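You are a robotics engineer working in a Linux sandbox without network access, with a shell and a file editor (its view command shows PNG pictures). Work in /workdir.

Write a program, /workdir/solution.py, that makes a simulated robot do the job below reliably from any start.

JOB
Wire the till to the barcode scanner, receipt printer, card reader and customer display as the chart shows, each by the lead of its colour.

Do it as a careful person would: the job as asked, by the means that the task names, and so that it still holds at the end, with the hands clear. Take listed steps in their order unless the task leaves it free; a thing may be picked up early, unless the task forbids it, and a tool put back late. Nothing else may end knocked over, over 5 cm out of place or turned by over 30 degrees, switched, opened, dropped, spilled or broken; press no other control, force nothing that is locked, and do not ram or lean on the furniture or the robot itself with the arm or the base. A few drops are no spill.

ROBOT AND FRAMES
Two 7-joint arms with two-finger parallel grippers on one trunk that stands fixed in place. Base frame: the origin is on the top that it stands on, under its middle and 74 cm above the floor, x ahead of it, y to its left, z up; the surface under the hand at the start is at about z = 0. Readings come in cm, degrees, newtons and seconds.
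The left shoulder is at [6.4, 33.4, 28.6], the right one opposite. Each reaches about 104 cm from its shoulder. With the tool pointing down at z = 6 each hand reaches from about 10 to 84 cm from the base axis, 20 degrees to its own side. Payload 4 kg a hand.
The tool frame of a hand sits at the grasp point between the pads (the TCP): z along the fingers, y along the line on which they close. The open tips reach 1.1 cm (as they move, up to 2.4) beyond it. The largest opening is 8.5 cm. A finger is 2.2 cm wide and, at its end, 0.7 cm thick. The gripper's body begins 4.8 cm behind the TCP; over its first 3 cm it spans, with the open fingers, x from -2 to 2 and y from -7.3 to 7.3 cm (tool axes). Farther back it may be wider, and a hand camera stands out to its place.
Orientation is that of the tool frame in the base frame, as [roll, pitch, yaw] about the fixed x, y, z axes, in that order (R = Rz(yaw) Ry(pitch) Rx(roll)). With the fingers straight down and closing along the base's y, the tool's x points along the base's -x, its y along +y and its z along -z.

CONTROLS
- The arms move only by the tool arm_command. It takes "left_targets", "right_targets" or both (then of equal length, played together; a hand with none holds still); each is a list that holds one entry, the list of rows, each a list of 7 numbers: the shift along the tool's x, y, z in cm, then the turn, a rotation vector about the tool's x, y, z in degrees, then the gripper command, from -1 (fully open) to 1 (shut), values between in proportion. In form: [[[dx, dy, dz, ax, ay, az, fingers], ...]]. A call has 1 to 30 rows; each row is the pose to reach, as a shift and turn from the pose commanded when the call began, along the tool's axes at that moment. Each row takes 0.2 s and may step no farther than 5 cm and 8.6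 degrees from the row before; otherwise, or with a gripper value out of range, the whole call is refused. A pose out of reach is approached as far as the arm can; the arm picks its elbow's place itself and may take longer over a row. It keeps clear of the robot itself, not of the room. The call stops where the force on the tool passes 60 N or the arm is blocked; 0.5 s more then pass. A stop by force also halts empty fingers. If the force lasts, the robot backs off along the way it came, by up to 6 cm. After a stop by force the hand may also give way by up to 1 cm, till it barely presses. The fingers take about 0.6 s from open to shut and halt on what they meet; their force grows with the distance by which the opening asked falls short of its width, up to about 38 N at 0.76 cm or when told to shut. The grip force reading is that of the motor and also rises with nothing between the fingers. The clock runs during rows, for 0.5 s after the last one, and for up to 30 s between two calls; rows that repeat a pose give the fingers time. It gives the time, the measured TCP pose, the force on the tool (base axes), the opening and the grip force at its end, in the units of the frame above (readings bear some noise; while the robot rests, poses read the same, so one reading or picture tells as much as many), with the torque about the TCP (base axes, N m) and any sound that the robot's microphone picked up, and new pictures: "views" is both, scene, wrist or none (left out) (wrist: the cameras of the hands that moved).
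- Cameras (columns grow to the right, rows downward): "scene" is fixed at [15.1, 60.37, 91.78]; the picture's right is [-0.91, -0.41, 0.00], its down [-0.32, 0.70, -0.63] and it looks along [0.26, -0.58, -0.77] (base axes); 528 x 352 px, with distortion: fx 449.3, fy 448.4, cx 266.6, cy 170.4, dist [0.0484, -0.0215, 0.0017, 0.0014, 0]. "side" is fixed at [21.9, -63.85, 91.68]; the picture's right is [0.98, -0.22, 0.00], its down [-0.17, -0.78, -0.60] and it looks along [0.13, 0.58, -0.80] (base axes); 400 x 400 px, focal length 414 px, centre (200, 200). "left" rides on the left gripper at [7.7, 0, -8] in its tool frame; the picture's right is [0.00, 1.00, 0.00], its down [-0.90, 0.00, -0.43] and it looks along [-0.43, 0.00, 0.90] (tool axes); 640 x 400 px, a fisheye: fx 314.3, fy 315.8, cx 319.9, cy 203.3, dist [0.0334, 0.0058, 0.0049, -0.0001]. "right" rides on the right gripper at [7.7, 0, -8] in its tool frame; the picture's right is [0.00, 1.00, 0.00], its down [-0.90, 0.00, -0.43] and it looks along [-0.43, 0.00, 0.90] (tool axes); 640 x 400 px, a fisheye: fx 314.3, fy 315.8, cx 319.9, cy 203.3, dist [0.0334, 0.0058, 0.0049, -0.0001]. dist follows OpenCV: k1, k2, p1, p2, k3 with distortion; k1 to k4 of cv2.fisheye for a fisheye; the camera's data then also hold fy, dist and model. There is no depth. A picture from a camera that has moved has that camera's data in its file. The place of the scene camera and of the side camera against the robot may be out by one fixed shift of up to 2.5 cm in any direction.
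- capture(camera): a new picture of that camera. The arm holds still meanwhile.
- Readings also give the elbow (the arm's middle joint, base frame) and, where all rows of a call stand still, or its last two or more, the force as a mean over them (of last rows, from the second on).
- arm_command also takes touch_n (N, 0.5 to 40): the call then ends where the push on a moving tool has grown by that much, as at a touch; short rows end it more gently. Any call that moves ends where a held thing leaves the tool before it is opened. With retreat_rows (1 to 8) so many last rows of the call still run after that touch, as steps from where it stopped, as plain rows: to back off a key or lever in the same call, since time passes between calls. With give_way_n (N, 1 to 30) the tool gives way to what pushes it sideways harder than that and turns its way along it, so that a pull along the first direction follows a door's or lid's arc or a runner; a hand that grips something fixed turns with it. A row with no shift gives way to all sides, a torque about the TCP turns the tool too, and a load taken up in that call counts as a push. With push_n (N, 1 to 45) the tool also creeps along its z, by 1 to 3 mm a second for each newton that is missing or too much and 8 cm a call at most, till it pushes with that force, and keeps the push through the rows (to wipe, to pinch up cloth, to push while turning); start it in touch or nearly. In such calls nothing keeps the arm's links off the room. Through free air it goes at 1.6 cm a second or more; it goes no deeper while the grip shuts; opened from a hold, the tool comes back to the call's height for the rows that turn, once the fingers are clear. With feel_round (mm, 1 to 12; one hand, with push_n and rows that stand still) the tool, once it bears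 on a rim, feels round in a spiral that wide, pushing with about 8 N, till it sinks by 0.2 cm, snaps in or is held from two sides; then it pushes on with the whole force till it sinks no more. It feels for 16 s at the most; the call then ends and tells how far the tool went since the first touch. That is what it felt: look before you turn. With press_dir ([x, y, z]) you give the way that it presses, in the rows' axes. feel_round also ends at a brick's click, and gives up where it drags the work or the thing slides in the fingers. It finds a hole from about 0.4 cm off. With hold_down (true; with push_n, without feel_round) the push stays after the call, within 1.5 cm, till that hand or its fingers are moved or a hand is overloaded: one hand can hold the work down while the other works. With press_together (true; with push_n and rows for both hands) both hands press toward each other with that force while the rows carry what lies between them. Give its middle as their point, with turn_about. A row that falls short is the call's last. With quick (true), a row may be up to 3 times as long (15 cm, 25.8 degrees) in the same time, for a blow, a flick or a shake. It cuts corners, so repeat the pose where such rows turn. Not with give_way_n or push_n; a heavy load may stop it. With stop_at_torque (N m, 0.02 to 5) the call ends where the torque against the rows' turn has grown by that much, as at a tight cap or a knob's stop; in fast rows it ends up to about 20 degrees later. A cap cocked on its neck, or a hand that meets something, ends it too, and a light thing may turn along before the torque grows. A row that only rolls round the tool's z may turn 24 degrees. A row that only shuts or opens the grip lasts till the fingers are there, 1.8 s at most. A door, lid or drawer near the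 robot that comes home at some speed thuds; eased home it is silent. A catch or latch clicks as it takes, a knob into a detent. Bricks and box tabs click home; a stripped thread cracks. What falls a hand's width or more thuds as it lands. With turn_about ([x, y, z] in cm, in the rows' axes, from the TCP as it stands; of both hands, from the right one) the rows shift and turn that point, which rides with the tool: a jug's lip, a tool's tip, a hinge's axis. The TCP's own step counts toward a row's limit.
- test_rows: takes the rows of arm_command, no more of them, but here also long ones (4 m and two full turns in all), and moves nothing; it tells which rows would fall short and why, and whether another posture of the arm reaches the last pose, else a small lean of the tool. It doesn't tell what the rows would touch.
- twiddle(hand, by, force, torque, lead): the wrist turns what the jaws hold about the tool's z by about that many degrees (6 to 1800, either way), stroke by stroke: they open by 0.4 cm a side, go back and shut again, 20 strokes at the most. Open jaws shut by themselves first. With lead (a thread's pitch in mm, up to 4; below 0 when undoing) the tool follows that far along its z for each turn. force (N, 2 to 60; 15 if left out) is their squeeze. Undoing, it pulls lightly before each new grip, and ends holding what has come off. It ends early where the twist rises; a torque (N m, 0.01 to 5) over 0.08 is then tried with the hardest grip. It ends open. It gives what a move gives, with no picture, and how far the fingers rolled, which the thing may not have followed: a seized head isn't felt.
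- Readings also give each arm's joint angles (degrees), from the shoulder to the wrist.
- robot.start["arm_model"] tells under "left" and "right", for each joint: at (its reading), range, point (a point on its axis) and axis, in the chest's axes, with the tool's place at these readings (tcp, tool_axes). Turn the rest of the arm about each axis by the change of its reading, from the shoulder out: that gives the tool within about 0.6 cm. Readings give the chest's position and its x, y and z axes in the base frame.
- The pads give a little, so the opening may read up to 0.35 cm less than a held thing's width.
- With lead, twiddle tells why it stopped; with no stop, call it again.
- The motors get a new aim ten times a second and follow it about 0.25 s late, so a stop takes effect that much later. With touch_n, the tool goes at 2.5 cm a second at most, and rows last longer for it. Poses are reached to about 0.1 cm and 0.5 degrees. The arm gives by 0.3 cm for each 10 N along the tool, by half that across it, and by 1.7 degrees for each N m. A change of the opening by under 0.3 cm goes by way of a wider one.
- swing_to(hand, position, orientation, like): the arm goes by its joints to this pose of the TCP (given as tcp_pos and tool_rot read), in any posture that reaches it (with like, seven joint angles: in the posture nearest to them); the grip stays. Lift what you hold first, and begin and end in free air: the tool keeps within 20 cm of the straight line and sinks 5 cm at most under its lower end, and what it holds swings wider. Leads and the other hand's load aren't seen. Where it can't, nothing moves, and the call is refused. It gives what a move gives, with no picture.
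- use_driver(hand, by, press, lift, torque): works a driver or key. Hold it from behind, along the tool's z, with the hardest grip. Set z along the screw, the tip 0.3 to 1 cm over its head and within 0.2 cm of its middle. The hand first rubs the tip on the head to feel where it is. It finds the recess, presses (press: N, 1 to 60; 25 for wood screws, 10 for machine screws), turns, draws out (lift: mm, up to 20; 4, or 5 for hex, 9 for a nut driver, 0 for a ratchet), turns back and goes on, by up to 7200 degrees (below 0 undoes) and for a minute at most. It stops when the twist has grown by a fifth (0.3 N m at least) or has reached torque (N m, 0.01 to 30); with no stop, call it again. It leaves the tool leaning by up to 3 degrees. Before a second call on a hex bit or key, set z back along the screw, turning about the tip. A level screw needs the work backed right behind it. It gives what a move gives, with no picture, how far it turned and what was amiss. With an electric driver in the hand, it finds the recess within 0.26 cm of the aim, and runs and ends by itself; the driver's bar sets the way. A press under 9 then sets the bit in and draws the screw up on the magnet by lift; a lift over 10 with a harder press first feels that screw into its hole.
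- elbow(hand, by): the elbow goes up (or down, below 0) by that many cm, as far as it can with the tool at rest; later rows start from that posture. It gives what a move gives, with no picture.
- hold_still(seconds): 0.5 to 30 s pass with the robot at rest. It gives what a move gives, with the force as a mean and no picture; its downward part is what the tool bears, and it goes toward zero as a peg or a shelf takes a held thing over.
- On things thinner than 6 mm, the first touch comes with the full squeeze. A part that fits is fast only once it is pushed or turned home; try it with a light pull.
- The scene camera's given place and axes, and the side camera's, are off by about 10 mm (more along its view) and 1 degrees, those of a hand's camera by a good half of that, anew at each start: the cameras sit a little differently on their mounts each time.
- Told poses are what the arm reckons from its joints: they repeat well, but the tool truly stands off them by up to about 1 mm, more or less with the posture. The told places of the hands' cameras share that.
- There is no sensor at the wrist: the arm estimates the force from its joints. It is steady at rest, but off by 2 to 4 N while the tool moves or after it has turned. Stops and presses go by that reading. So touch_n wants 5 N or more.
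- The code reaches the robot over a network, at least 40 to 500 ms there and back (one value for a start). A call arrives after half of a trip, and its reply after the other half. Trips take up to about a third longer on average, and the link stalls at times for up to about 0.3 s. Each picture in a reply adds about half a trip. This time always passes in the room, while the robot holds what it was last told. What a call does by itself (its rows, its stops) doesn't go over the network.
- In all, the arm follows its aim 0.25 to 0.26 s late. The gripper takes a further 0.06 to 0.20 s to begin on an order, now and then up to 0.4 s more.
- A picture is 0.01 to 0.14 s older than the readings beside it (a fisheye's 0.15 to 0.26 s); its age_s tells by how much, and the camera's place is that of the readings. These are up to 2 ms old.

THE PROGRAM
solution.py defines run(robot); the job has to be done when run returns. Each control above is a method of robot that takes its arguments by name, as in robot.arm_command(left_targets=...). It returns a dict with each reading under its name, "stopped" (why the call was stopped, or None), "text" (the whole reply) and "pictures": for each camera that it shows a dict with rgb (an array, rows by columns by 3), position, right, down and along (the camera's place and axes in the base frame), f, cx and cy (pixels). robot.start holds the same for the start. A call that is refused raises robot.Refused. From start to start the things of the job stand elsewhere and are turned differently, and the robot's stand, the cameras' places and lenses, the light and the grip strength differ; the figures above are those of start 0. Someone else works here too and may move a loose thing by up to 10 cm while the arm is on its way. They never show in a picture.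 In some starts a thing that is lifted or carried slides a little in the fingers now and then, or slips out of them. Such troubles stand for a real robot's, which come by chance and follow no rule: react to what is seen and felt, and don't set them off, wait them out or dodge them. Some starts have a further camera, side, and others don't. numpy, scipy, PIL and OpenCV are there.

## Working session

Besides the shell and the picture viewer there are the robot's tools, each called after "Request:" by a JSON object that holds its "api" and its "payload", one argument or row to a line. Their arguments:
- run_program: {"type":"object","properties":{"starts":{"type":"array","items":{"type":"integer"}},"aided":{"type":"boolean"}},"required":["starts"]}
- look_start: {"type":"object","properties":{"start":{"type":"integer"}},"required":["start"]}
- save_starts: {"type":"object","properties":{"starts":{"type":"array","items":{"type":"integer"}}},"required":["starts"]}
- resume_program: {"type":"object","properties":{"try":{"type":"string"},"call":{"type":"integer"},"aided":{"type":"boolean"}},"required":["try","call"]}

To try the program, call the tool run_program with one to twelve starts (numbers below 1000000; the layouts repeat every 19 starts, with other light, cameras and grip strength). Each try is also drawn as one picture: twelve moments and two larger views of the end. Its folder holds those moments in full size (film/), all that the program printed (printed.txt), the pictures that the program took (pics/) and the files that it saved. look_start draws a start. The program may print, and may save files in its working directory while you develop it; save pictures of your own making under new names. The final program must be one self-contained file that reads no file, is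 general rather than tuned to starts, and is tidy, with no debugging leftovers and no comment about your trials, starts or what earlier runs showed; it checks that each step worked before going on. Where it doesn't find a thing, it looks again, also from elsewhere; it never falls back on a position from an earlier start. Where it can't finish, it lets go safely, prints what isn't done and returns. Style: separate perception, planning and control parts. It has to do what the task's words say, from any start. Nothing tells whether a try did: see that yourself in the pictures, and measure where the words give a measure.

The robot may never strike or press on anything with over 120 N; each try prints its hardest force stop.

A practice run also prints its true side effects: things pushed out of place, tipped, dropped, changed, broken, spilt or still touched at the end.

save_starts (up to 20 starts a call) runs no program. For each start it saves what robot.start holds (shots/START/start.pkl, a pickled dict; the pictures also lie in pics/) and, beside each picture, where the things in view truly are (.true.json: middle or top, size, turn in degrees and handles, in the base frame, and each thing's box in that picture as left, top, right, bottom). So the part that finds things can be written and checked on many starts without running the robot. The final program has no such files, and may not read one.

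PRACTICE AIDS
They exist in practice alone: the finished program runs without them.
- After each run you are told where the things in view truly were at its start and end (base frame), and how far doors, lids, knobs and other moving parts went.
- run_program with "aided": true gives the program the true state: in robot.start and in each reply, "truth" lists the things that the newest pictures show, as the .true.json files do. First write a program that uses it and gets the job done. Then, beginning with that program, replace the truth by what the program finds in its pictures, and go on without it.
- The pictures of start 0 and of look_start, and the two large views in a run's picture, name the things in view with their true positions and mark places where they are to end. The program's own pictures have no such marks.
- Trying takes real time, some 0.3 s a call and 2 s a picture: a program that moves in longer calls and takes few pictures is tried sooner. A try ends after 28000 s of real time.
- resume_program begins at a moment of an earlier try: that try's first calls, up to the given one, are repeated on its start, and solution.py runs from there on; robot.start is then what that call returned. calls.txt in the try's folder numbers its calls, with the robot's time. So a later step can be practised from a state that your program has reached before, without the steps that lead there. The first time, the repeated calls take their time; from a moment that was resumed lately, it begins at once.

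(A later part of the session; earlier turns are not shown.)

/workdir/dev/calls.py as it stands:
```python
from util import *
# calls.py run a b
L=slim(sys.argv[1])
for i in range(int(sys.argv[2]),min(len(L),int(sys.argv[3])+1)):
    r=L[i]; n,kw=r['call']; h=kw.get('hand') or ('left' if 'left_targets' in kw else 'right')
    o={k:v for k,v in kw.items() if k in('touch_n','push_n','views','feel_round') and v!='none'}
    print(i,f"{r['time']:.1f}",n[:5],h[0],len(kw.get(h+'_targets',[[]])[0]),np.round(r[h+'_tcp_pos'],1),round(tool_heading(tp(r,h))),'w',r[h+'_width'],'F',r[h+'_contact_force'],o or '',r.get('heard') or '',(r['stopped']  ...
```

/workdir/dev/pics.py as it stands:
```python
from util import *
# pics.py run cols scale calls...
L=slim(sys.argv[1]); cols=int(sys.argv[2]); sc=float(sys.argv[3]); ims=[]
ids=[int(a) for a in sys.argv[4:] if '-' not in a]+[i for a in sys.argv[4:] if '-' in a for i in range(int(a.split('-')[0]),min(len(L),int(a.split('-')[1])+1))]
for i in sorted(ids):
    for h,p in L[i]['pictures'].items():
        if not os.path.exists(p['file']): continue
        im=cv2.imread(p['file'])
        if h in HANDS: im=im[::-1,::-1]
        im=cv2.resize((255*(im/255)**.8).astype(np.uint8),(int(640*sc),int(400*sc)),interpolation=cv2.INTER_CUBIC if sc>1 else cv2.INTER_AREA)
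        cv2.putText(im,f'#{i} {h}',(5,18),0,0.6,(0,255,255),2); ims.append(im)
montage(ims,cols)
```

View /tmp/a.png

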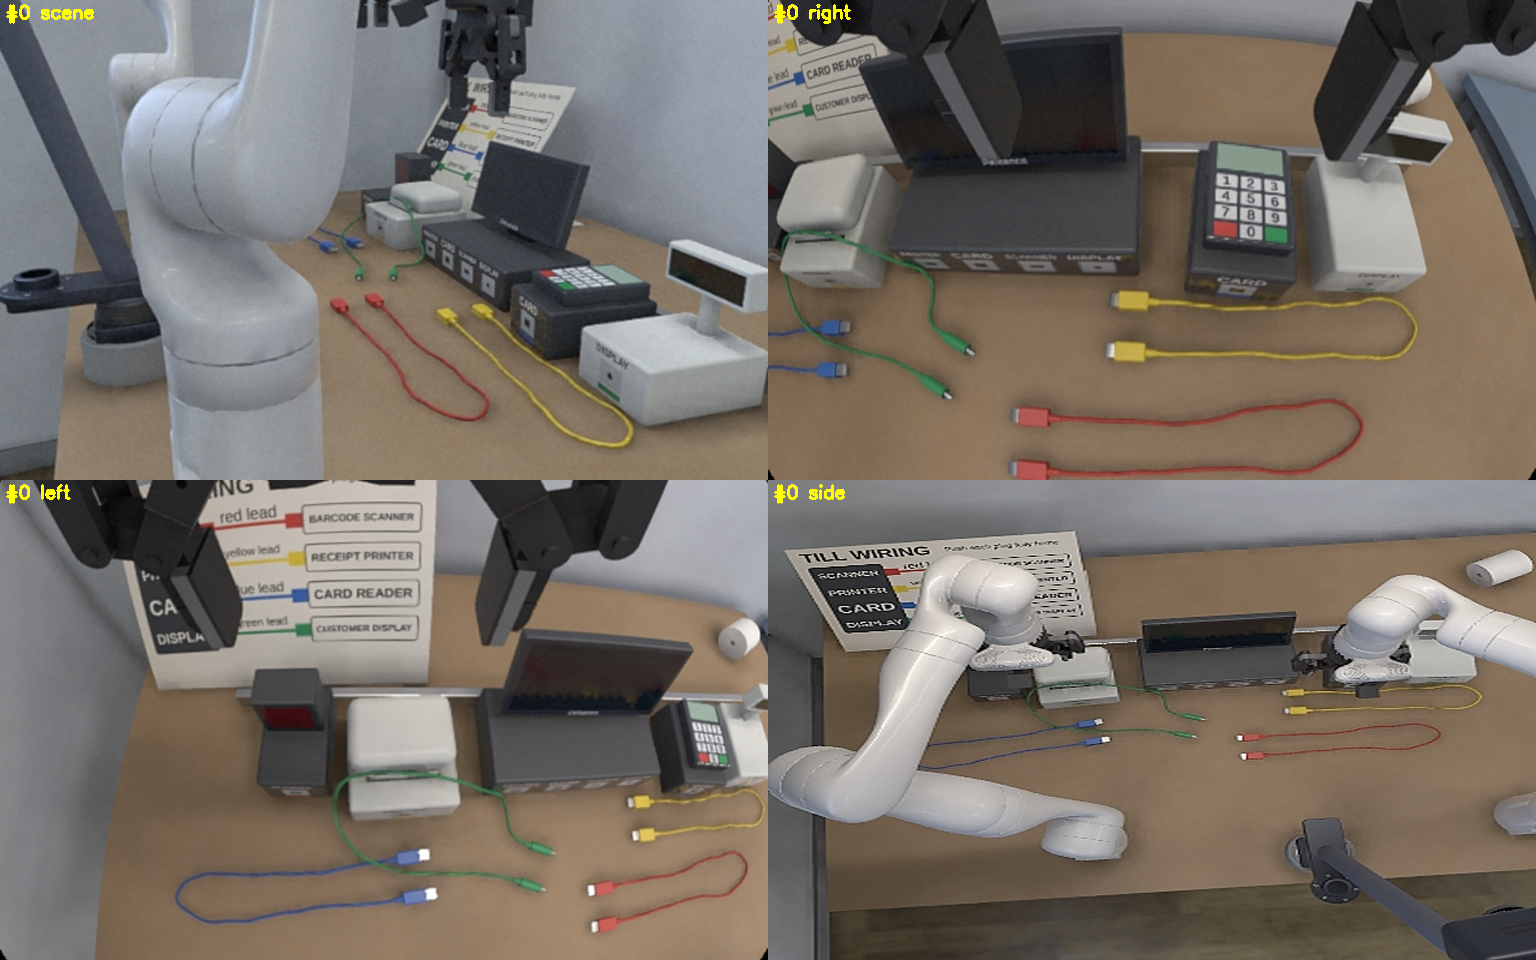

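```bash
cd /workdir; grep -v "sight True\|line up\|  slip\|arm_command snap" runs/015_start45/printed.txt | cut -c1-170; cat dev/tdet.py | head -20
```

```text
#11 survey view [37.  7. 12.] 8 True
#20 survey view [37. 19. 12.] 8 True
#24 survey view [35. 31. 12.] 8 True
#34 survey view [37. 46. 12.] 8 True
#34 wiring [3.57, 2.08]
#34 ('red', 'till') [42.84  7.13  2.8 ] 0.2 0.05
#34 ('red', 'device') [42.82 45.99  2.8 ] -0.1 0.06
#34 ('yellow', 'till') [42.8  18.76  2.82] 0.2 0.04
#34 ('yellow', 'device') [40.93 31.15  2.8 ] 2.1 0.04
#34 ('blue', 'till') [42.81 13.    2.8 ] 0.2 0.09
#34 ('blue', 'device') [ 40.04 -10.11   2.8 ] 1.5 0.09
#34 ('green', 'till') [42.85  1.35  2.79] 0.2 0.05
#34 ('green', 'device') [ 41.41 -25.04   2.79] -0.7 0.09
#34 ('green', 'till') [34.3 13.4  0.6] -70 0.93 ('right', 4.0)
#44   grip [-0.3  0.  -0. ] 2.8 0.0 width 1.16
#54   push {'push_n': 20.0} [ 0.04 -0.01  0.   -0.7   1.4   0.33] [-19.8, -2.3, 6.3] snap
#58   check ('green', 'till') -0.18
#58 ('green', 'device') [30.5 10.7  0.6] -60 0.63 ('right', 3.8)
#65   grip [-0.3  0.  -0. ] 2.8 0.12 width 1.28
      #69 swing_to pop None
      #71 arm_command None stopped in row 4 (right hand): the held thing left the tool; the commanded pose is now the measured one
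#71   SETBACK the right hand was held up on its way
#73   put away [ 32.2 -30.1   0.6]
#80 ('green', 'device') [ 32.2 -30.1   0.6] -1 0.72 ('left', 5.5)
#88   stale [(array([ 39.5, -18.3,   0.6]), 40, 0.93)]
#88 ('green', 'device') [ 39.5 -18.3   0.6] 40 0.93 ('left', 1.9)
#90   rake 0.44 [ 38.7 -20.1   2.6] [ 33.1 -20.    2.6] left 0.93
#96 ('green', 'device') [ 35.5 -18.4   0.6] 40 0.93 ('left', 1.5)
#99   stale [(array([ 33.7, -16.3,   0.6]), 64, 0.93)]
#99 ('green', 'device') [ 33.7 -16.3   0.6] 64 0.93 ('left', 1.5)
#106   grip [-1.3  0.   0. ] 2.8 1.97 width 1.16
#116   push {'push_n': 20.0} [ 1.47 -0.13 -0.07  0.3   1.2  -0.03] [-13.7, 3.4, 4.3] snap
#120   check ('green', 'device') -0.2
#120 ('red', 'till') [21.8  9.1  0.6] 117 0.91 ('left', 6.3)
#129   grip [-0.4  0.  -0. ] 3.3 0.0 width 1.71
#139   push {'push_n': 20.0} [-0.24 -0.02  0.03  0.4   1.2  -0.18] [-20.2, 1.1, 5.9] snap
#143   check ('red', 'till') 0.06
#143 ('red', 'device') [17.9  6.   0.6] 124 0.93 ('left', 12.2)
#145   stale [(array([15. , 11.4,  0.6]), 105, 0.94)]
#145 ('red', 'device') [15.  11.4  0.6] 105 0.94 None
#147   shift 0.0 [15.1 11.1  2.5] [18.9 10.   2.5] right 0.93
#156   grip [-0.4  0.  -0. ] 3.3 0.0 width 1.71
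#162 ('red', 'device') [18.8 10.4  0.6] 105 0.72 ('left', 15.9)
#175   grip [-0.3  0.   0. ] 3.3 0.0 width 1.71
#188   push {'push_n': 20.0} [-0.12 -0.01  0.03  0.2   1.3   0.16] [-19.9, -0.1, 9.0] snap
#192   check ('red', 'device') -0.16
#192 ('blue', 'till') [23.9 18.5  0.7] -87 0.94 ('right', 4.9)
#198   shift 0.26 [24.1 16.6  2.8] [27.4 18.8  2.8] right 0.69
#202   grip [ 1.8  0.  -0. ] 3.2 0.65 width 1.59
#208 ('blue', 'till') [27.2 20.6  0.7] -86 0.72 ('right', 1.9)
#216   grip [-0.3  0.  -0. ] 3.2 0.0 width 1.59
#226   push {'push_n': 20.0} [-0.06 -0.01 -0.01 -0.51  1.2   0.63] [-19.2, -7.3, 4.3] snap
#230   check ('blue', 'till') -0.11
#230 ('blue', 'device') [22.4 21.6  0.7] -71 0.95 ('right', 4.0)
#237   grip [-0.1  0.   0. ] 3.2 1.61 width 1.59
#247   push {'push_n': 20.0} [ 2.05 -0.03 -0.09  0.1   0.3   0.09] [-3.7, 2.0, -1.3] 
#248   push {'push_n': 20.0} [ 2.81  0.14 -0.03 -0.01  1.4   0.49] [-20.2, 2.6, 3.5] snap
#252   check ('blue', 'device') -0.2
#252 ('yellow', 'till') [32.8  3.5  0.5] 98 0.91 ('left', 5.8)
#265   grip [-0.3  0.  -0. ] 3.3 0.0 width 1.68
#275   push {'push_n': 20.0} [-0.24  0.01  0.06  0.5   1.2  -0.08] [-21.3, -0.1, 11.3] snap
#279   check ('yellow', 'till') 0.12
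#279 ('yellow', 'device') [27.5  7.7  0.6] 60 0.91 ('right', 5.7)
#290   grip [-0.7  0.  -0. ] 3.3 0.05 width 1.68
#301   push {'push_n': 20.0} [ 0.2   0.2   0.01 -0.2   1.    0.31] [-17.0, -4.9, 6.1] snap
#305   check ('yellow', 'device') 0.01
#318   check ('blue', 'device') -0.19
#318   check ('green', 'device') -0.22
#321   check ('yellow', 'till') 0.12
#321   check ('blue', 'till') 0.02
#321   check ('green', 'till') None
#323   check ('red', 'till') 0.03
#327   check ('yellow', 'device') 0.14
#327   check ('red', 'device') -0.1
#329 search {'green'} [33. 10. 24.]
#329 ('green', 'till') [ 34.3 -23.3   0.6] 60 0.91 ('left', 3.8)
#337   grip [-0.3 -0.  -0. ] 2.8 0.0 width 1.19
#347   push {'push_n': 20.0} [-0.08  0.01 -0.04  0.6   1.2  -0.38] [-20.8, 3.4, 5.3] snap
#351   check ('green', 'till') -0.03
#356   check ('blue', 'device') -0.1
#356   check ('green', 'device') -0.32
#358   check ('yellow', 'till') 0.06
#358   check ('blue', 'till') -0.04
#358   check ('green', 'till') -0.11
#360   check ('red', 'till') -0.04
#366   check ('yellow', 'device') 0.13
#366   check ('red', 'device') -0.11
#366 All four leads are plugged in at both ends.
wall 940 cpu 77 sim 813.0 calls 367 pics 74
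from util import *
# detection statistics against truth: tdet.py run...
def true_plugs(r):
    out=[]
    for t in r.get('truth') or []:
        if t['name'].endswith(' plug'):
            out.append((t['name'].split()[0],np.array(t['centre']),t))
    return out
if __name__=='__main__':
  ims=[]
  for run in sys.argv[1:]:
    L,V=allviews(run)
    for i,v in V.items():
        if i==0: continue
        T=true_plugs(v.reply)
        for c in COLOURS:
            fits=[fit_plug([v],g,ON_DESK) for g in plug_guesses(v,c)]
            used=set()
            for cc,p,t in T:
                if cc!=c or p[2]>1.5: continue
```

```bash
cd /workdir; grep -v "sight True\|line up\|  slip\|arm_command snap" runs/015_start43/printed.txt | cut -c1-170
```

```text
#10 survey view [37.  7. 12.] 8 True
#19 survey view [37. 19. 12.] 8 True
#23 survey view [37. 32. 12.] 8 True
#32 survey view [34. 46. 12.] 8 True
#32 wiring [3.61, 2.18]
#32 ('red', 'till') [42.89  7.18  2.8 ] -0.0 0.05
#32 ('red', 'device') [39.85 45.42  2.77] -1.8 0.05
#32 ('yellow', 'till') [42.89 18.74  2.79] -0.0 0.05
#32 ('yellow', 'device') [42.84 32.47  2.81] 0.1 0.05
#32 ('blue', 'till') [42.94 12.91  2.8 ] -0.0 0.11
#32 ('blue', 'device') [ 40.11 -11.3    2.8 ] -5.4 0.12
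#32 ('green', 'till') [42.88  1.35  2.8 ] -0.0 0.1
#32 ('green', 'device') [ 41.32 -24.24   2.8 ] 0.1 0.09
#32 ('yellow', 'device') [33.   2.2  0.5] 121 0.91 ('left', 8.6)
#42   grip [-0.4 -0.  -0. ] 3.3 0.0 width 1.67
#54   push {'push_n': 20.0} [ 0.21  0.03 -0.08 -0.1   1.2  -0.3 ] [-19.5, 0.1, 3.8] snap
#58   check ('yellow', 'device') 0.12
#58 ('yellow', 'till') [39.6  5.6  0.6] 55 0.92 ('left', 3.9)
#61   shift 0.08 [37.9  3.3  2.4] [33.9  3.5  2.4] left 0.94
#65   grip [-2.9  0.   0. ] 1.6 0.0 width 0.68
#71 ('yellow', 'till') [35.4  6.   0.6] 57 0.72 ('left', 2.9)
#79   grip [-0.4  0.   0. ] 3.3 0.0 width 1.71
#89   push {'push_n': 20.0} [-0.04 -0.02  0.05  0.    1.1  -0.05] [-20.1, -1.1, 5.6] snap
#93   check ('yellow', 'till') -0.09
#93 ('green', 'till') [32.7 17.1  0.6] -62 0.94 ('right', 4.0)
#105   grip [-0.4  0.  -0. ] 2.8 0.0 width 1.21
#115   push {'push_n': 20.0} [-0.11  0.   -0.02 -0.1   1.6   0.05] [-19.1, -2.4, 4.4] snap
#119   check ('green', 'till') -0.08
#119 ('green', 'device') [36.9 19.5  0.6] -64 0.94 ('right', 4.6)
#126   grip [-1.3 -0.  -0. ] 1.95 1.01 width 1.24
#137   push {'push_n': 20.0} [ 0.53  0.03 -0.25 -0.3   1.4   0.12] [-17.8, 0.9, 1.6] 
#138   push {'push_n': 20.0} [ 0.61  0.01 -0.33 -0.3   1.7   0.22] [-19.0, 1.5, -0.5] 
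#139   push {'push_n': 20.0} [ 0.63  0.01 -0.32 -0.3   1.8   0.12] [-20.0, 0.9, 0.1] 
#140   push {'push_n': 24.0, 'feel_round': 4.0} [ 1.82  0.2   0.13  1.1  -0.31 -1.18] [-3.0, -0.8, -0.2] snap
#144   check ('green', 'device') 0.17
#144 ('blue', 'till') [30.7 28.2  0.7] -81 0.94 ('right', 5.1)
#153   grip [-0.1  0.  -0. ] 2.35 0.65 width 1.64
#160   SETBACK the blue plug has slipped in the fingers
#162   put away [35.4 10.8  0.7]
#168 ('blue', 'device') [35.4 10.8  0.7] 0 0.72 ('right', 1.2)
#175   grip [-0.3  0.   0. ] 3.2 0.0 width 1.61
#185   push {'push_n': 20.0} [ 1.6   0.05 -0.01  0.    0.1  -0.1 ] [-7.0, 0.0, 1.9] snap
#189   check ('blue', 'device') -0.17
#189 ('blue', 'till') [41.6 23.2  0.7] 48 0.93 ('left', 2.4)
#195   rake 1.3 [37.2 18.5  2.6] [30.6 18.5  2.6] right 0.97
      #204 arm_command None stopped in row 5 (right hand): the force on the tool changed by as much as was asked; the commanded pose now lies on the row's line, as far al
#207 ('blue', 'till') [36.9 22.8  0.7] 44 0.97 ('left', 2.6)
#215   stale [(array([41.5, 22.8,  0.7]), 42, 0.97)]
#215 ('blue', 'till') [41.5 22.8  0.7] 42 0.97 ('left', 1.3)
#217   rake 0.88 [40.  21.1  2.6] [33.4 21.1  2.6] right 0.97
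      #224 arm_command None stopped in row 6 (right hand): the force on the tool changed by as much as was asked; the commanded pose now lies on the row's line, as far al
#227 ('blue', 'till') [36.9 22.8  0.7] 43 0.97 ('left', 2.6)
#235   stale [(array([41.6, 22.8,  0.7]), 42, 0.96)]
#235 ('blue', 'till') [41.6 22.8  0.7] 42 0.96 ('left', 1.3)
#237   rake 1.72 [36.4 18.6  2.6] [29.7 18.6  2.6] right 0.96
      #245 arm_command None stopped in row 7 (right hand): the force on the tool changed by as much as was asked; the commanded pose now lies on the row's line, as far al
#248 ('blue', 'till') [36.9 22.8  0.7] 42 0.96 ('left', 2.6)
#256   stale [(array([41.6, 22.8,  0.7]), 40, 0.97)]
#256   shift 3.04 [33.2 15.8  2.4] [29.8 13.7  2.4] left 0.96
#260   grip [ -7.4  -2.7 -10.5] 1.6 3.12 width 0.47
      #261 arm_command pop stopped in row 3 (left hand): the force on the tool changed by as much as was asked; the commanded pose now lies on the row's line, as far alon
#264   SETBACK the blue lead is caught
#265 ('blue', 'till') [41.6 22.8  0.7] 40 0.97 ('left', 1.7)
#267   rake 1.08 [36.3 17.4  2.6] [30.2 17.4  2.6] right 0.97
      #275 arm_command None stopped in row 9 (right hand): the force on the tool changed by as much as was asked; the commanded pose now lies on the row's line, as far al
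#278 ('blue', 'till') [36.7 21.9  0.7] 38 0.97 ('left', 2.6)
#286   stale [(array([33.5, 23.2,  0.7]), 58, 0.97)]
#286   shift 0.83 [30.9 19.4  2.4] [32.3  8.4  2.4] left 0.97
#290   grip [-6.1  1.6 18.9] 1.6 0.94 width 0.28
#298 ('blue', 'till') [32.7 13.3  0.7] 93 0.94 ('left', 2.9)
#305   grip [-1.3 -0.   0. ] 2.7 0.07 width 1.61
#315   push {'push_n': 20.0} [-0.34  0.01 -0.06  0.2   0.9  -0.16] [-18.9, -0.8, 4.4] 
#316   push {'push_n': 20.0} [-0.26  0.01 -0.07  0.2   1.1  -0.26] [-20.7, -2.2, 2.1] 
#317   push {'push_n': 20.0} [-0.24  0.02 -0.07  0.2   1.1  -0.26] [-20.5, -1.7, 2.8] 
#318   push {'push_n': 24.0, 'feel_round': 4.0} [ 0.29  0.   -0.52  1.7   1.5   0.12] [-4.0, -1.0, -2.2] snap
#322   check ('blue', 'till') -0.06
#322 ('red', 'till') [25.1  4.7  0.6] 113 0.94 ('left', 4.8)
#324   shift 0.11 [26.3  1.7  2.4] [20.9 -0.7  2.4] left 0.95
#328   grip [-3.4 -0.1  3. ] 1.6 0.14 width 0.59
#334 ('red', 'till') [23.5  3.8  0.6] 107 0.95 ('left', 3.5)
#342   grip [-0.4  0.  -0. ] 3.3 0.0 width 1.71
#352   push {'push_n': 20.0} [ 0.16 -0.01 -0.02  0.01  1.3  -0.55] [-19.3, 0.3, 6.4] snap
#356   check ('red', 'till') -0.02
#356 ('red', 'device') [18.5  4.7  0.6] 137 0.93 ('left', 13.1)
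#363   grip [-1.  0. -0.] 3.3 0.12 width 1.71
#376   push {'push_n': 20.0} [ 1.5  -0.03 -0.02  0.3   0.2   0.01] [-8.4, 3.4, -0.6] 
#377   push {'push_n': 20.0} [ 3.11 -0.01  0.    0.3   0.9  -0.09] [-17.0, 1.1, 2.2] snap
#381   check ('red', 'device') 0.09
#385   check ('blue', 'device') -0.08
#387   check ('green', 'till') -0.12
#387   check ('green', 'device') 0.22
#393   check ('yellow', 'till') None
#393   check ('red', 'till') -0.01
#395   check ('yellow', 'device') 0.23
#395   check ('blue', 'till') -0.04
#398   check ('red', 'device') 0.09
#401 search {'yellow'} [33. 10. 24.]
#401 ('yellow', 'till') [34.5 20.6  0.5] 57 0.92 ('left', 3.4)
#408   grip [-0.4  0.   0. ] 3.3 0.0 width 1.67
#418   push {'push_n': 20.0} [-0.08 -0.02  0.13  0.1   1.2   0.05] [-19.7, -0.7, 7.8] snap
#422   check ('yellow', 'till') 0.04
#427   check ('blue', 'device') -0.08
#433   check ('green', 'till') -0.04
#433   check ('green', 'device') 0.28
#435   check ('yellow', 'till') 0.08
#435   check ('red', 'till') -0.03
#437   check ('yellow', 'device') 0.25
#437   check ('blue', 'till') -0.05
#441   check ('red', 'device') 0.12
#441 All four leads are plugged in at both ends.
wall 1466 cpu 376 sim 1027.2 calls 442 pics 82
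```

```bash
cd /workdir; python dev/calls.py 15s45 62 80; python dev/pics.py 15s45 3 0.8 58-90
```

```text
62 154.5 arm_c r 2 [30.3 11.   8.5] -60 w 2.84 F [-1.1, 1.4, 0.0] {'views': 'wrist'}  
63 156.1 arm_c r 3 [30.3 11.   6.1] -61 w 2.84 F [0.3, 1.1, -0.2]   
64 158.5 arm_c r 9 [30.3 11.   2.7] -60 w 2.84 F [-0.6, 0.0, -0.7] {'touch_n': 10.0}  
65 164.1 arm_c r 1 [30.3 11.   2.7] -60 w 1.28 F [-2.1, -0.3, -0.5]   
66 165.2 arm_c r 2 [30.3 11.   3.9] -60 w 1.28 F [-1.6, -0.7, -2.2]   
67 166.8 arm_c r 5 [30.5 10.8 11.9] -61 w 1.28 F [-1.0, -3.5, -3.9]   
68 170.5 swing r 0 [33.3 -8.  15.7] -20 w 1.19 F [-2.2, 1.7, -5.8]   
69 173.0 swing r 0 [ 34.5 -18.   18. ] -1 w 1.16 F [-1.1, 0.6, -1.7]  pop 
70 174.1 arm_c r 2 [ 34.5 -18.   18. ] -1 w 1.16 F [-0.9, 0.6, -1.6] {'views': 'wrist'}  
71 175.7 arm_c r 4 [ 35.9 -23.2  12.5] 0 w 1.16 F [-1.5, -0.6, -0.5]   stopped in row 4 (right hand): the held thing left the tool;
72 176.8 arm_c r 2 [ 35.9 -23.2  18.1] 0 w 1.16 F [-1.4, 0.0, -0.8]   
73 177.8 arm_c r 2 [ 35.9 -23.2  18.1] 0 w 1.16 F [-1.5, -0.1, -0.6] {'views': 'wrist'}  
74 179.9 arm_c r 5 [ 31.8 -30.1  18. ] 0 w 1.16 F [-0.7, -0.9, -1.3]   
75 181.9 arm_c r 7 [ 31.8 -30.2   5.2] 0 w 1.19 F [0.6, -0.5, 0.3]   
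76 183.9 arm_c r 6 [ 31.8 -30.2   2.9] 0 w 1.16 F [0.1, -0.5, 1.6] {'touch_n': 8.0}  
77 185.4 arm_c r 1 [ 31.8 -30.2   2.9] 0 w 2.35 F [-0.3, 0.1, 0.1]   
78 186.5 arm_c r 2 [ 31.8 -30.2   6.2] 0 w 2.35 F [-1.9, 0.6, 0.5]   
79 187.6 arm_c l 2 [36.8 46.  18. ] 0 w 8.53 F [0.3, 0.2, -1.1]   
80 188.8 arm_c r 3 [ 31.8 -30.1  18. ] 0 w 2.35 F [-0.9, 0.7, -2.2]   
```

View /tmp/a.png

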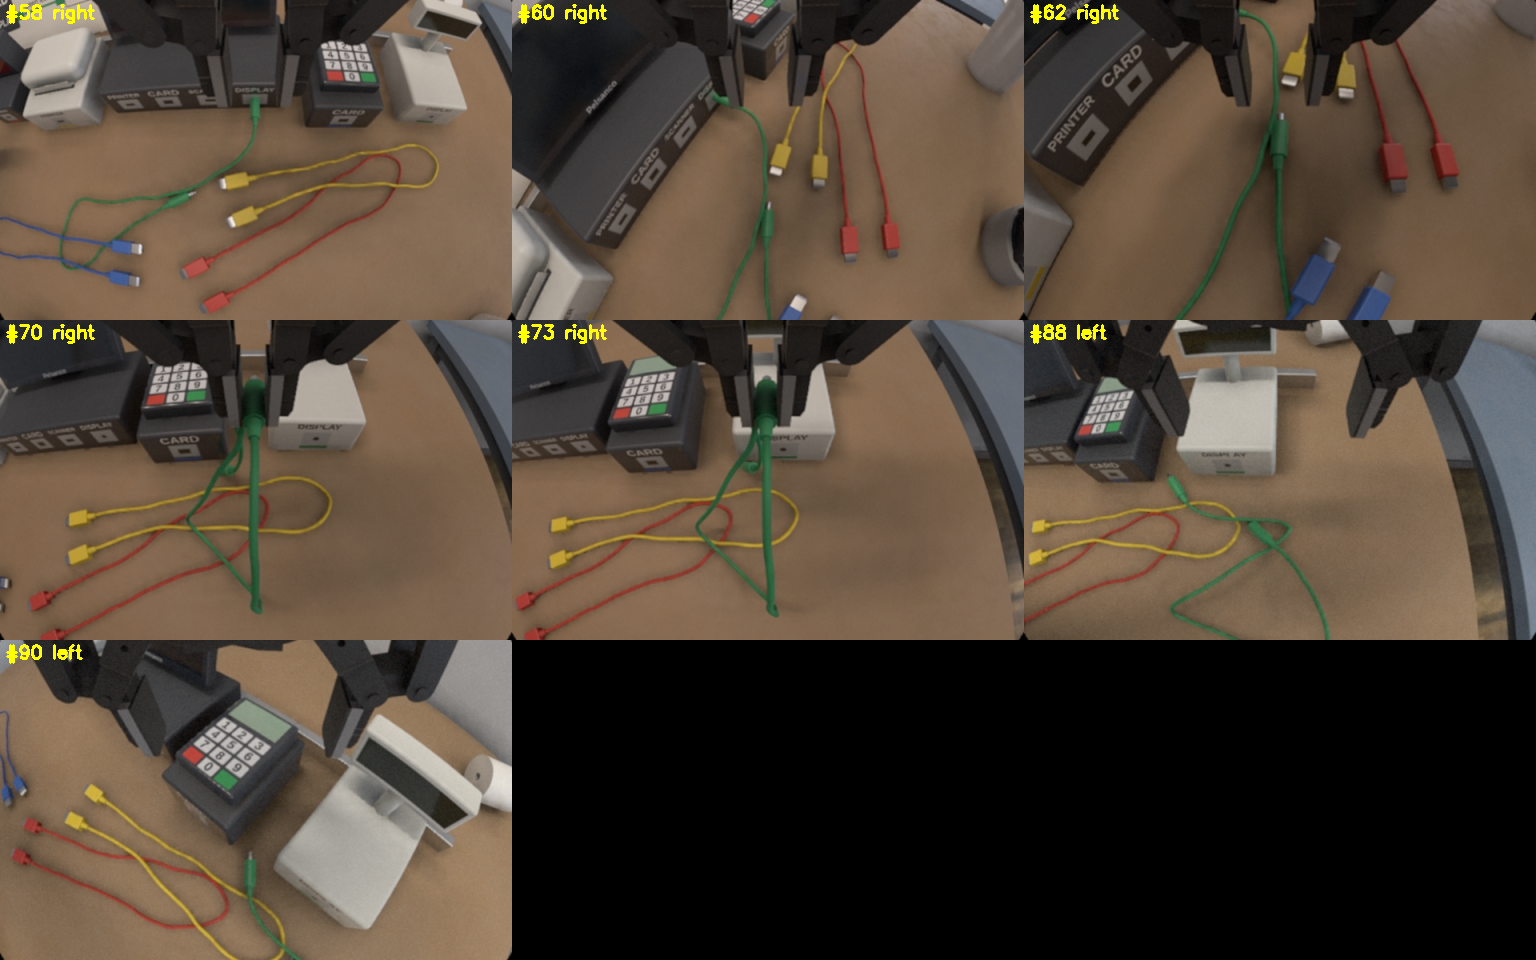

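```bash
cd /workdir; cat src/d_plugs.py
```

```text
# ======================================================================================
# Perception: plugs
# ======================================================================================

@dataclass(eq=False)
class Plug:
    """A plug: the pose of its body's middle, x toward the tip and z through a broad side."""
    colour: str
    pose: Pose
    score: float = 0.0          # how well its outline fits the pictures, up to 1
    view: View = None           # the first of those pictures
    twin: Pose = None           # the lead's other plug, if it lies so close that their outlines merge

    @property
    def shape(self):
        return SHAPES[self.colour]


def prism(xs, widths, heights, is_round):
    """The corners of a box or a cone between two stations of the x axis."""
    angles = np.linspace(0.0, 2 * np.pi, 12, endpoint=False)
    section = np.column_stack([np.cos(angles), np.sin(angles)]) * 1.02 if is_round else grid([-1, 1], [-1, 1])
    return np.concatenate([np.column_stack([np.full(len(section), x), section * (w / 2, h / 2)])
                           for x, w, h in zip(xs, widths, heights)])


@cache
def plug_parts(shape):
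    """The corners of the body, the boot and the metal tip."""
    half, boot = shape.length / 2, (2 * BOOT[1], 2 * CABLE_RADIUS)
    body = prism((-half, half), [shape.width] * 2, [shape.height] * 2, shape.round)
    if not shape.round:
        body = np.concatenate([body - 0.09 * np.sign(body) * (1 - axis) for axis in np.eye(3)])
    return (body,
            prism((-half, -half - BOOT[0] - 0.5), boot, boot, True),
            prism((half, half + shape.tip), *[[size - 0.12] * 2 for size in shape.hole], shape.round))


def outside(points, corners):
    """How far 2-D points lie outside the convex hull of the corners; negative inside."""
    hull = corners[cv2.convexHull(corners.astype(np.float32), returnPoints=False)[:, 0]]
    normals = (np.roll(hull, -1, axis=0) - hull)[:, ::-1] * (1, -1)
    normals /= np.linalg.norm(normals, axis=1)[:, None] + 1e-12
    return (points @ normals.T - np.sum(hull * normals, axis=1)).max(axis=1)


def thin_parts(view, colour, radius):
    """1 where a colour's patch is too narrow to hold a disc of that radius in pixels."""
    core = view.depth_inside[colour] > radius
    from_core = cv2.distanceTransform((~core).astype(np.uint8), cv2.DIST_L2, 5)
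    return np.clip((from_core - radius - 1.5) / 1.5, 0.0, 1.0)


class PlugPatch:
    """The pixels of one view round a plug, to be explained by the plug's outline."""

    def __init__(self, view, plug, margin=0.7):
        self.view, self.shape = view, plug.shape
        self.distance = view.distance(plug.pose.p)
        axis = (plug.pose.p - view.pose.p) / self.distance
        across = np.cross(axis, view.pose.R[:, 1])
        across /= np.linalg.norm(across)
        self.axes = np.column_stack([across, np.cross(axis, across), axis])
        self.pixel = self.distance / view.camera.lens.f[0]
        stride = max(1, round(0.06 / self.pixel))
        span = np.arange(-4.5, 4.5, stride * self.pixel) / self.pixel
        pixels = np.round(view.project(plug.pose.p)) + np.round(grid(span, span))
        points = self.flatten(view.rays(pixels))
        half = self.shape.length / 2
        zone = prism((-half - BOOT[0] + margin - 0.1, half + self.shape.tip - margin),
                     [self.shape.width] * 2, [self.shape.height] * 2, self.shape.round)
        near = outside(points, self.flatten(plug.pose.carry(zone) - view.pose.p)) < margin
        pixels, points = pixels[near], points[near]
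        others = np.max([remap(view.near_colour[c], pixels) for c in COLOURS if c != plug.colour], axis=0)
        keep = (remap(view.free, pixels) > 0.99) & (others < 0.33)
        self.share = keep.mean()
        if plug.twin is not None:
            for part in plug_parts(self.shape):
                keep &= outside(points, self.flatten(plug.twin.carry(part) - view.pose.p)) > 0.2
        self.pixels, self.points = pixels[keep], points[keep]
        self.seen = np.minimum(remap(view.colour[plug.colour], pixels), 1.0)[keep]
        self.cable = remap(thin_parts(view, plug.colour, 0.45 / self.pixel), pixels)[keep]

    def flatten(self, rays):
        d = rays @ self.axes
        return d[:, :2] / d[:, 2:] * self.distance

    def cover(self, pose, grow=0.0):
        """How much of each pixel the body, the boot and the tip fill."""
        body, boot, tip = (outside(self.points, self.flatten(pose.carry(part) - self.view.pose.p)) / self.pixel
                           for part in plug_parts(self.shape))
        body, boot, tip = ndtr((grow - body) / 1.2), ndtr((grow - boot) / 1.2), ndtr((-grow - tip) / 1.2)
        if pose.local(self.view.pose.p)[0] > self.shape.length / 2:
            return body * (1.0 - tip), boot * (1.0 - body), tip
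        return body, boot * (1.0 - body), tip * (1.0 - body)

    def misfit(self, pose, grow):
        body, boot, _ = self.cover(pose, grow)
        excess = body + boot - self.seen
        return np.where(excess < 0.0, excess * (1.0 - 0.85 * self.cable), excess)

    def score(self, pose, grow):
        """1 where the body is filled, the boot is filled, the rest is empty and the tip is grey."""
        body, boot, tip = self.cover(pose, grow)
        rest, filled = np.clip(1.0 - body - boot, 0.0, 1.0), np.minimum(self.seen / 0.6, 1.0)
        grey = np.linalg.norm(remap(self.view.chroma, self.pixels), axis=1) > 0.12

        def mean(values, weights):
            return (np.sum(values * weights ** 3) + 1.5) / (np.sum(weights ** 3) + 2.0)

        counts = 1.0 - 0.4 * self.cable
        marks = np.array([mean(filled, body), 0.15 + mean(filled, boot), mean(1.0 - filled, rest * counts),
                          0.4 + mean(grey * (1.0 - filled), tip * counts)])
        return float(1.0 - np.linalg.norm(np.maximum(1.0 - marks, 0.0)))


def fit_plug(views, plug, spread, rounds=2):
    """The plug moved to fit the views; spread is how far it may be off along and about its own axes."""
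    spread = np.asarray(spread, float)
    loose, start = spread > 0, plug.pose

    def placed(x):
        step = np.zeros(6)
        step[loose] = x[1:] * spread[loose]
        return start.nudged(step)

    x = np.zeros(1 + loose.sum())
    for _ in range(rounds):
        patches = [p for p in (PlugPatch(v, replace(plug, pose=placed(x))) for v in views) if p.share > 0.3]
        if not patches:
            return replace(plug, score=0.0)
        weights = [1.0 / (1.0 + (ndimage.uniform_filter1d(np.abs(p.misfit(placed(x), x[0])), 5) / 0.7) ** 4)
                   for p in patches]

        def misfit(x):
            return np.concatenate([p.misfit(placed(x), x[0]) * w for p, w in zip(patches, weights)]
                                  + [1.0 * x[1:], 2.0 * x[:1]])

        x = least_squares(misfit, x, method="lm", max_nfev=25 * len(x), ftol=1e-4, xtol=1e-4).x
    score = np.average([p.score(placed(x), x[0]) for p in patches], weights=[p.share ** 4 for p in patches])
    return replace(plug, pose=placed(x), score=float(score), view=views[0])


ON_DESK = (1.0, 1.0, 0.0, 0.0, 0.0, 20.0)
SURE, DOUBTFUL = 0.62, 0.4      # scores of a plug's outline
OUTLINE_BIAS = (0.1, 1.0)       # the sinking and pitching by which blur misleads about a held plug


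def rolled(plug, angle):
    """The plug as it would lie on the desk rolled by that angle."""
    height = np.abs(ahead(angle)[:2]) @ (plug.shape.height, plug.shape.width) / 2
    return replace(plug, pose=at_height(plug.pose, height).nudged([0, 0, 0, angle, 0, 0]))


def fit_on_side(views, plug):
    """The plug fitted as lying on a narrow side, but given with the level pose that it would have lying flat."""
    fit = fit_plug(views, rolled(plug, 90.0), (1.0, 0.0, 1.0, 0.0, 20.0, 0.0))
    return replace(fit, pose=at_height(level_pose(fit.pose.p, fit.pose.heading), plug.pose.p[2]))


def fit_on_desk(views, plug):
    """The plug fitted as lying flat or, where that is plainly better, on a narrow side."""
    flat = fit_plug(views, plug, ON_DESK)
    side = fit_on_side(views, plug) if plug.shape == FLAT and 0.3 < flat.score < SURE + 0.1 else flat
    return side if side.score > max(flat.score + 0.1, SURE + 0.1) else flat


def overlapping(a, b):
    """Whether two plugs' bodies can't both be where they are thought to be."""
    x, y, _ = np.abs(a.pose.local(b.pose.carry(grid([-0.9, 0.0, 0.9], [0.0], [0.0])))).T
    return bool(np.any((x < a.shape.length / 2) & (y < 0.72 * a.shape.width)))


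def plug_guesses(view, colour):
    """Level poses on the desk for the patches of this colour that are too thick to be cable."""
    shape = SHAPES[colour]
    depth = blur(view.depth_inside[colour], 1.5)
    rows, columns = np.nonzero((depth == cv2.dilate(depth, np.ones((9, 9)))) & (depth > 1.8))
    rays = view.rays(np.column_stack([columns, rows]))
    reach = (shape.height / 2 - view.pose.p[2]) / np.minimum(rays[:, 2], -1e-3)
    radius = depth[rows, columns] * reach / view.camera.lens.f[0]
    side = shape.width / 2 + 0.55
    probes = np.array([(x, y * shape.width, 1.0) for x in (-0.9, 0.0, 0.9) for y in (-0.3, 0.0, 0.3)]
                      + [(x, 0.0, 1.5) for x in (-1.8, -2.2, -2.6)] + [(2.1, 0.0, -3.0)]
                      + [(x, y, -0.7) for x in (-1.0, 0.0, 1.0) for y in (-side, side)]
                      + [(-2.3, y, -1.5) for y in (-0.7, 0.7)])
    x, y, heading = grid(*[np.arange(-1.5, 1.6, 0.25)] * 2, np.radians(np.arange(0.0, 360.0, 8.0))).T[..., None]
    offsets = np.stack(np.broadcast_arrays(x + probes[:, 0] * np.cos(heading) - probes[:, 1] * np.sin(heading),
                                           y + probes[:, 0] * np.sin(heading) + probes[:, 1] * np.cos(heading),
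                                           0.0), -1)
    soft, guesses = blur(np.minimum(view.colour[colour], 1.0) * view.free, 1.0), []
    for i in np.argsort(-radius):
        spot = view.pose.p + reach[i] * rays[i]
        if 0.36 < radius[i] < 1.8 and reach[i] < 60.0 and all(np.linalg.norm(spot - g.pose.p) > 1.2 for g in guesses):
            merit = view.sample(soft, spot + offsets) @ probes[:, 2]
            least = max(6.5, merit.max() - 3.0)
            for _ in range(4):
                best = np.argmax(merit)
                if merit[best] > least:
                    pose = level_pose(spot + (x[best, 0], y[best, 0], 0.0), np.degrees(heading[best, 0]))
                    guesses.append(Plug(colour, pose))
                    alike = (np.hypot(x - x[best], y - y[best]) < 1.05) & (np.cos(heading - heading[best]) > 0.0)
                    merit[alike[:, 0]] = 0.0
    return guesses


def find_plugs(view, colour):
    """Plugs of one colour that may lie on the desk, the likeliest first."""
    guesses = plug_guesses(view, colour)
    fits = [fit_on_desk([view], guess) for guess in guesses]
    for a, b in combinations(guesses, 2):
        if np.linalg.norm(a.pose.p - b.pose.p) < 3.4 and not overlapping(a, b):
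            a = fit_plug([view], replace(a, twin=b.pose), ON_DESK)
            b = fit_plug([view], replace(b, twin=a.pose), ON_DESK)
            if min(a.score, b.score) > SURE + 0.1 and not overlapping(a, b):
                fits += [replace(a, twin=b.pose), b]
    return sorted(fits, key=lambda plug: -plug.score)


def crossings(view, plug):
    """The stations along a plug at which a lead of another colour lies on it."""
    shape = plug.shape
    xs = np.arange(-shape.length / 2, shape.length / 2 + shape.tip, 0.1)
    top = plug.pose.carry(grid(xs, np.array([-0.3, 0.0, 0.3]) * shape.width, [shape.height / 2]))
    others = np.max([view.sample(view.colour[c], top) for c in COLOURS if c != plug.colour], axis=0)
    return xs[others.reshape(len(xs), -1).max(axis=1) > 0.6]


def slip_of(view, held):
    """How far a held plug's tip has sunk and how far the plug has pitched; None if it isn't seen.

    Three steps in the plug's width tell: the front of its body, the rear, and the end of its boot.
    """
    shape, pose = held.shape, view.tool @ held.pose
    half, top = shape.length / 2, shape.height / 2 - 0.04
    front, rear = ((half + 0.02, 0.0, top), (-half - 0.16, 0.0, -0.3)) if shape.round else (
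        (half - 0.12, 0.0, top), (-half - 0.09, 0.0, -top))
    marks = np.array([front, rear, (-half - BOOT[0] - 0.16, 0.0, 0.0)])
    level = np.percentile(view.sample(view.colour[held.colour], pose.carry(np.linspace(marks[0], marks[2], 20))), 70)
    if level < 0.3:
        return None
    image = np.clip(1.25 * view.colour[held.colour] / level - 0.15, 0.0, 1.0)
    scale = view.camera.lens.f[0] / view.distance(pose.p)
    strips = (0.2 if shape.round else 0.45, shape.width / 2 - 0.05, 0.55)
    offsets = [0.0]
    for uv, strip, sign, reach in zip(view.project(pose.carry(marks)), strips, (1, -1, -1), (16.0, 7.0, 6.0)):
        profile = cv2.blur(image, (2 * round(strip * scale) + 1, 1))
        offset, _ = find_edges(sign * blur(profile, 0.8), uv[None] + (0.0, offsets[-1]), np.array([[0.0, 1.0]]), reach)
        offsets.append(offsets[-1] + offset[0])

    def misses(slip):
        moved = pose.nudged([slip[0], 0.0, -slip[1], 0.0, -slip[2], 0.0])
        rows = view.project(moved.carry(marks))[:, 1] - view.project(pose.carry(marks))[:, 1]
        return np.r_[(rows - offsets[1:]) / (0.6, 1.2, 0.8), slip / (0.08, 0.3, 12.0)]

    _, sunk, pitch = least_squares(misses, np.zeros(3)).x
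    return sunk - (half + shape.tip) * np.sin(np.radians(pitch)) + OUTLINE_BIAS[0], pitch + OUTLINE_BIAS[1]


def roll_of(views, plug):
    """How far a plug lies rolled about its own axis, from -90 to 90."""
    fits = [fit_plug(views, rolled(plug, angle), (1.0, 1.0, 0.1, 20.0, 3.0, 20.0)) for angle in (0.0, -40.0, 40.0, 90.0)]
    best = max(fits, key=lambda fit: fit.score + 0.01 * (fit is fits[0]))
    return float(np.degrees(np.arctan(best.pose.R[2, 1] / best.pose.R[2, 2])))


# ======================================================================================
# Perception: cables
# ======================================================================================

def cable_spots(view, colour):
    """Level frames about a centimetre apart on what shows of a cable, each twice, facing both ways."""
    plane = view.plane(0.3, 26.0, 0.1)
    flat = view.sample(np.minimum(view.colour[colour], 1.0) * view.free, plane)
    xx, xy, yy = (ndimage.gaussian_filter(flat, 2.0, order=order) for order in ((2, 0), (1, 1), (0, 2)))
    thick = cv2.dilate(blur(flat, 5.0), np.ones((11, 11))) > 0.75
    ridge = np.minimum(np.hypot(xx - yy, 2 * xy), -xx - yy) * ~thick
    spots = []
    while ridge.max() > 0.04:
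        i, j = np.unravel_index(ridge.argmax(), ridge.shape)
        heading = np.degrees(np.arctan2(2 * xy[i, j], xx[i, j] - yy[i, j])) / 2
        spots += [level_pose(plane[i, j] * (1, 1, 0), heading + turned) for turned in (0.0, 180.0)]
        cv2.circle(ridge, (int(j), int(i)), 8, 0.0, -1)
    return spots


def cable_before(view, socket):
    """The colour of a lead whose cable runs close before the socket; None if there is none."""
    front = socket.face(0.0, 0.0) - 1.2 * ahead(socket.heading)
    front = view.pose.p + (front - view.pose.p) * view.pose.p[2] / (view.pose.p[2] - front[2])
    near = [colour for colour in COLOURS for spot in cable_spots(view, colour) if np.linalg.norm(spot.p - front) < 2.2]
    return max(set(near), key=near.count) if len(near) > 4 else None


def trace_cable(view, plug, length=20.0, step=0.5):
    """Level frames along the cable from the plug's boot on, x pointing back toward the plug."""
    point = plug.pose.carry((-plug.shape.length / 2 - BOOT[0], 0.0, 0.0)) * (1, 1, 0)
    heading, frames = plug.pose.heading, []
    evidence = np.maximum(np.minimum(view.colour[plug.colour], 1.0), 0.4 * np.minimum(view.any_colour, 1.0))
    bends, reaches = np.arange(-30.0, 31.0, 3.0), np.arange(0.3, 1.6, 0.2)
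    for _ in range(int(length / step)):
        ways = np.array([ahead(heading + bend) for bend in bends])
        merit = view.sample(evidence, point + 0.3 * UP - reaches[:, None, None] * ways).mean(axis=0)
        best = np.argmax(ndimage.gaussian_filter1d(merit, 1.5) - 0.1 * (bends / 30.0) ** 2)
        if merit[best] < 0.35:
            break
        heading, point = heading + bends[best], point - step * ways[best]
        frames.append(level_pose(point, heading))
    return frames
```

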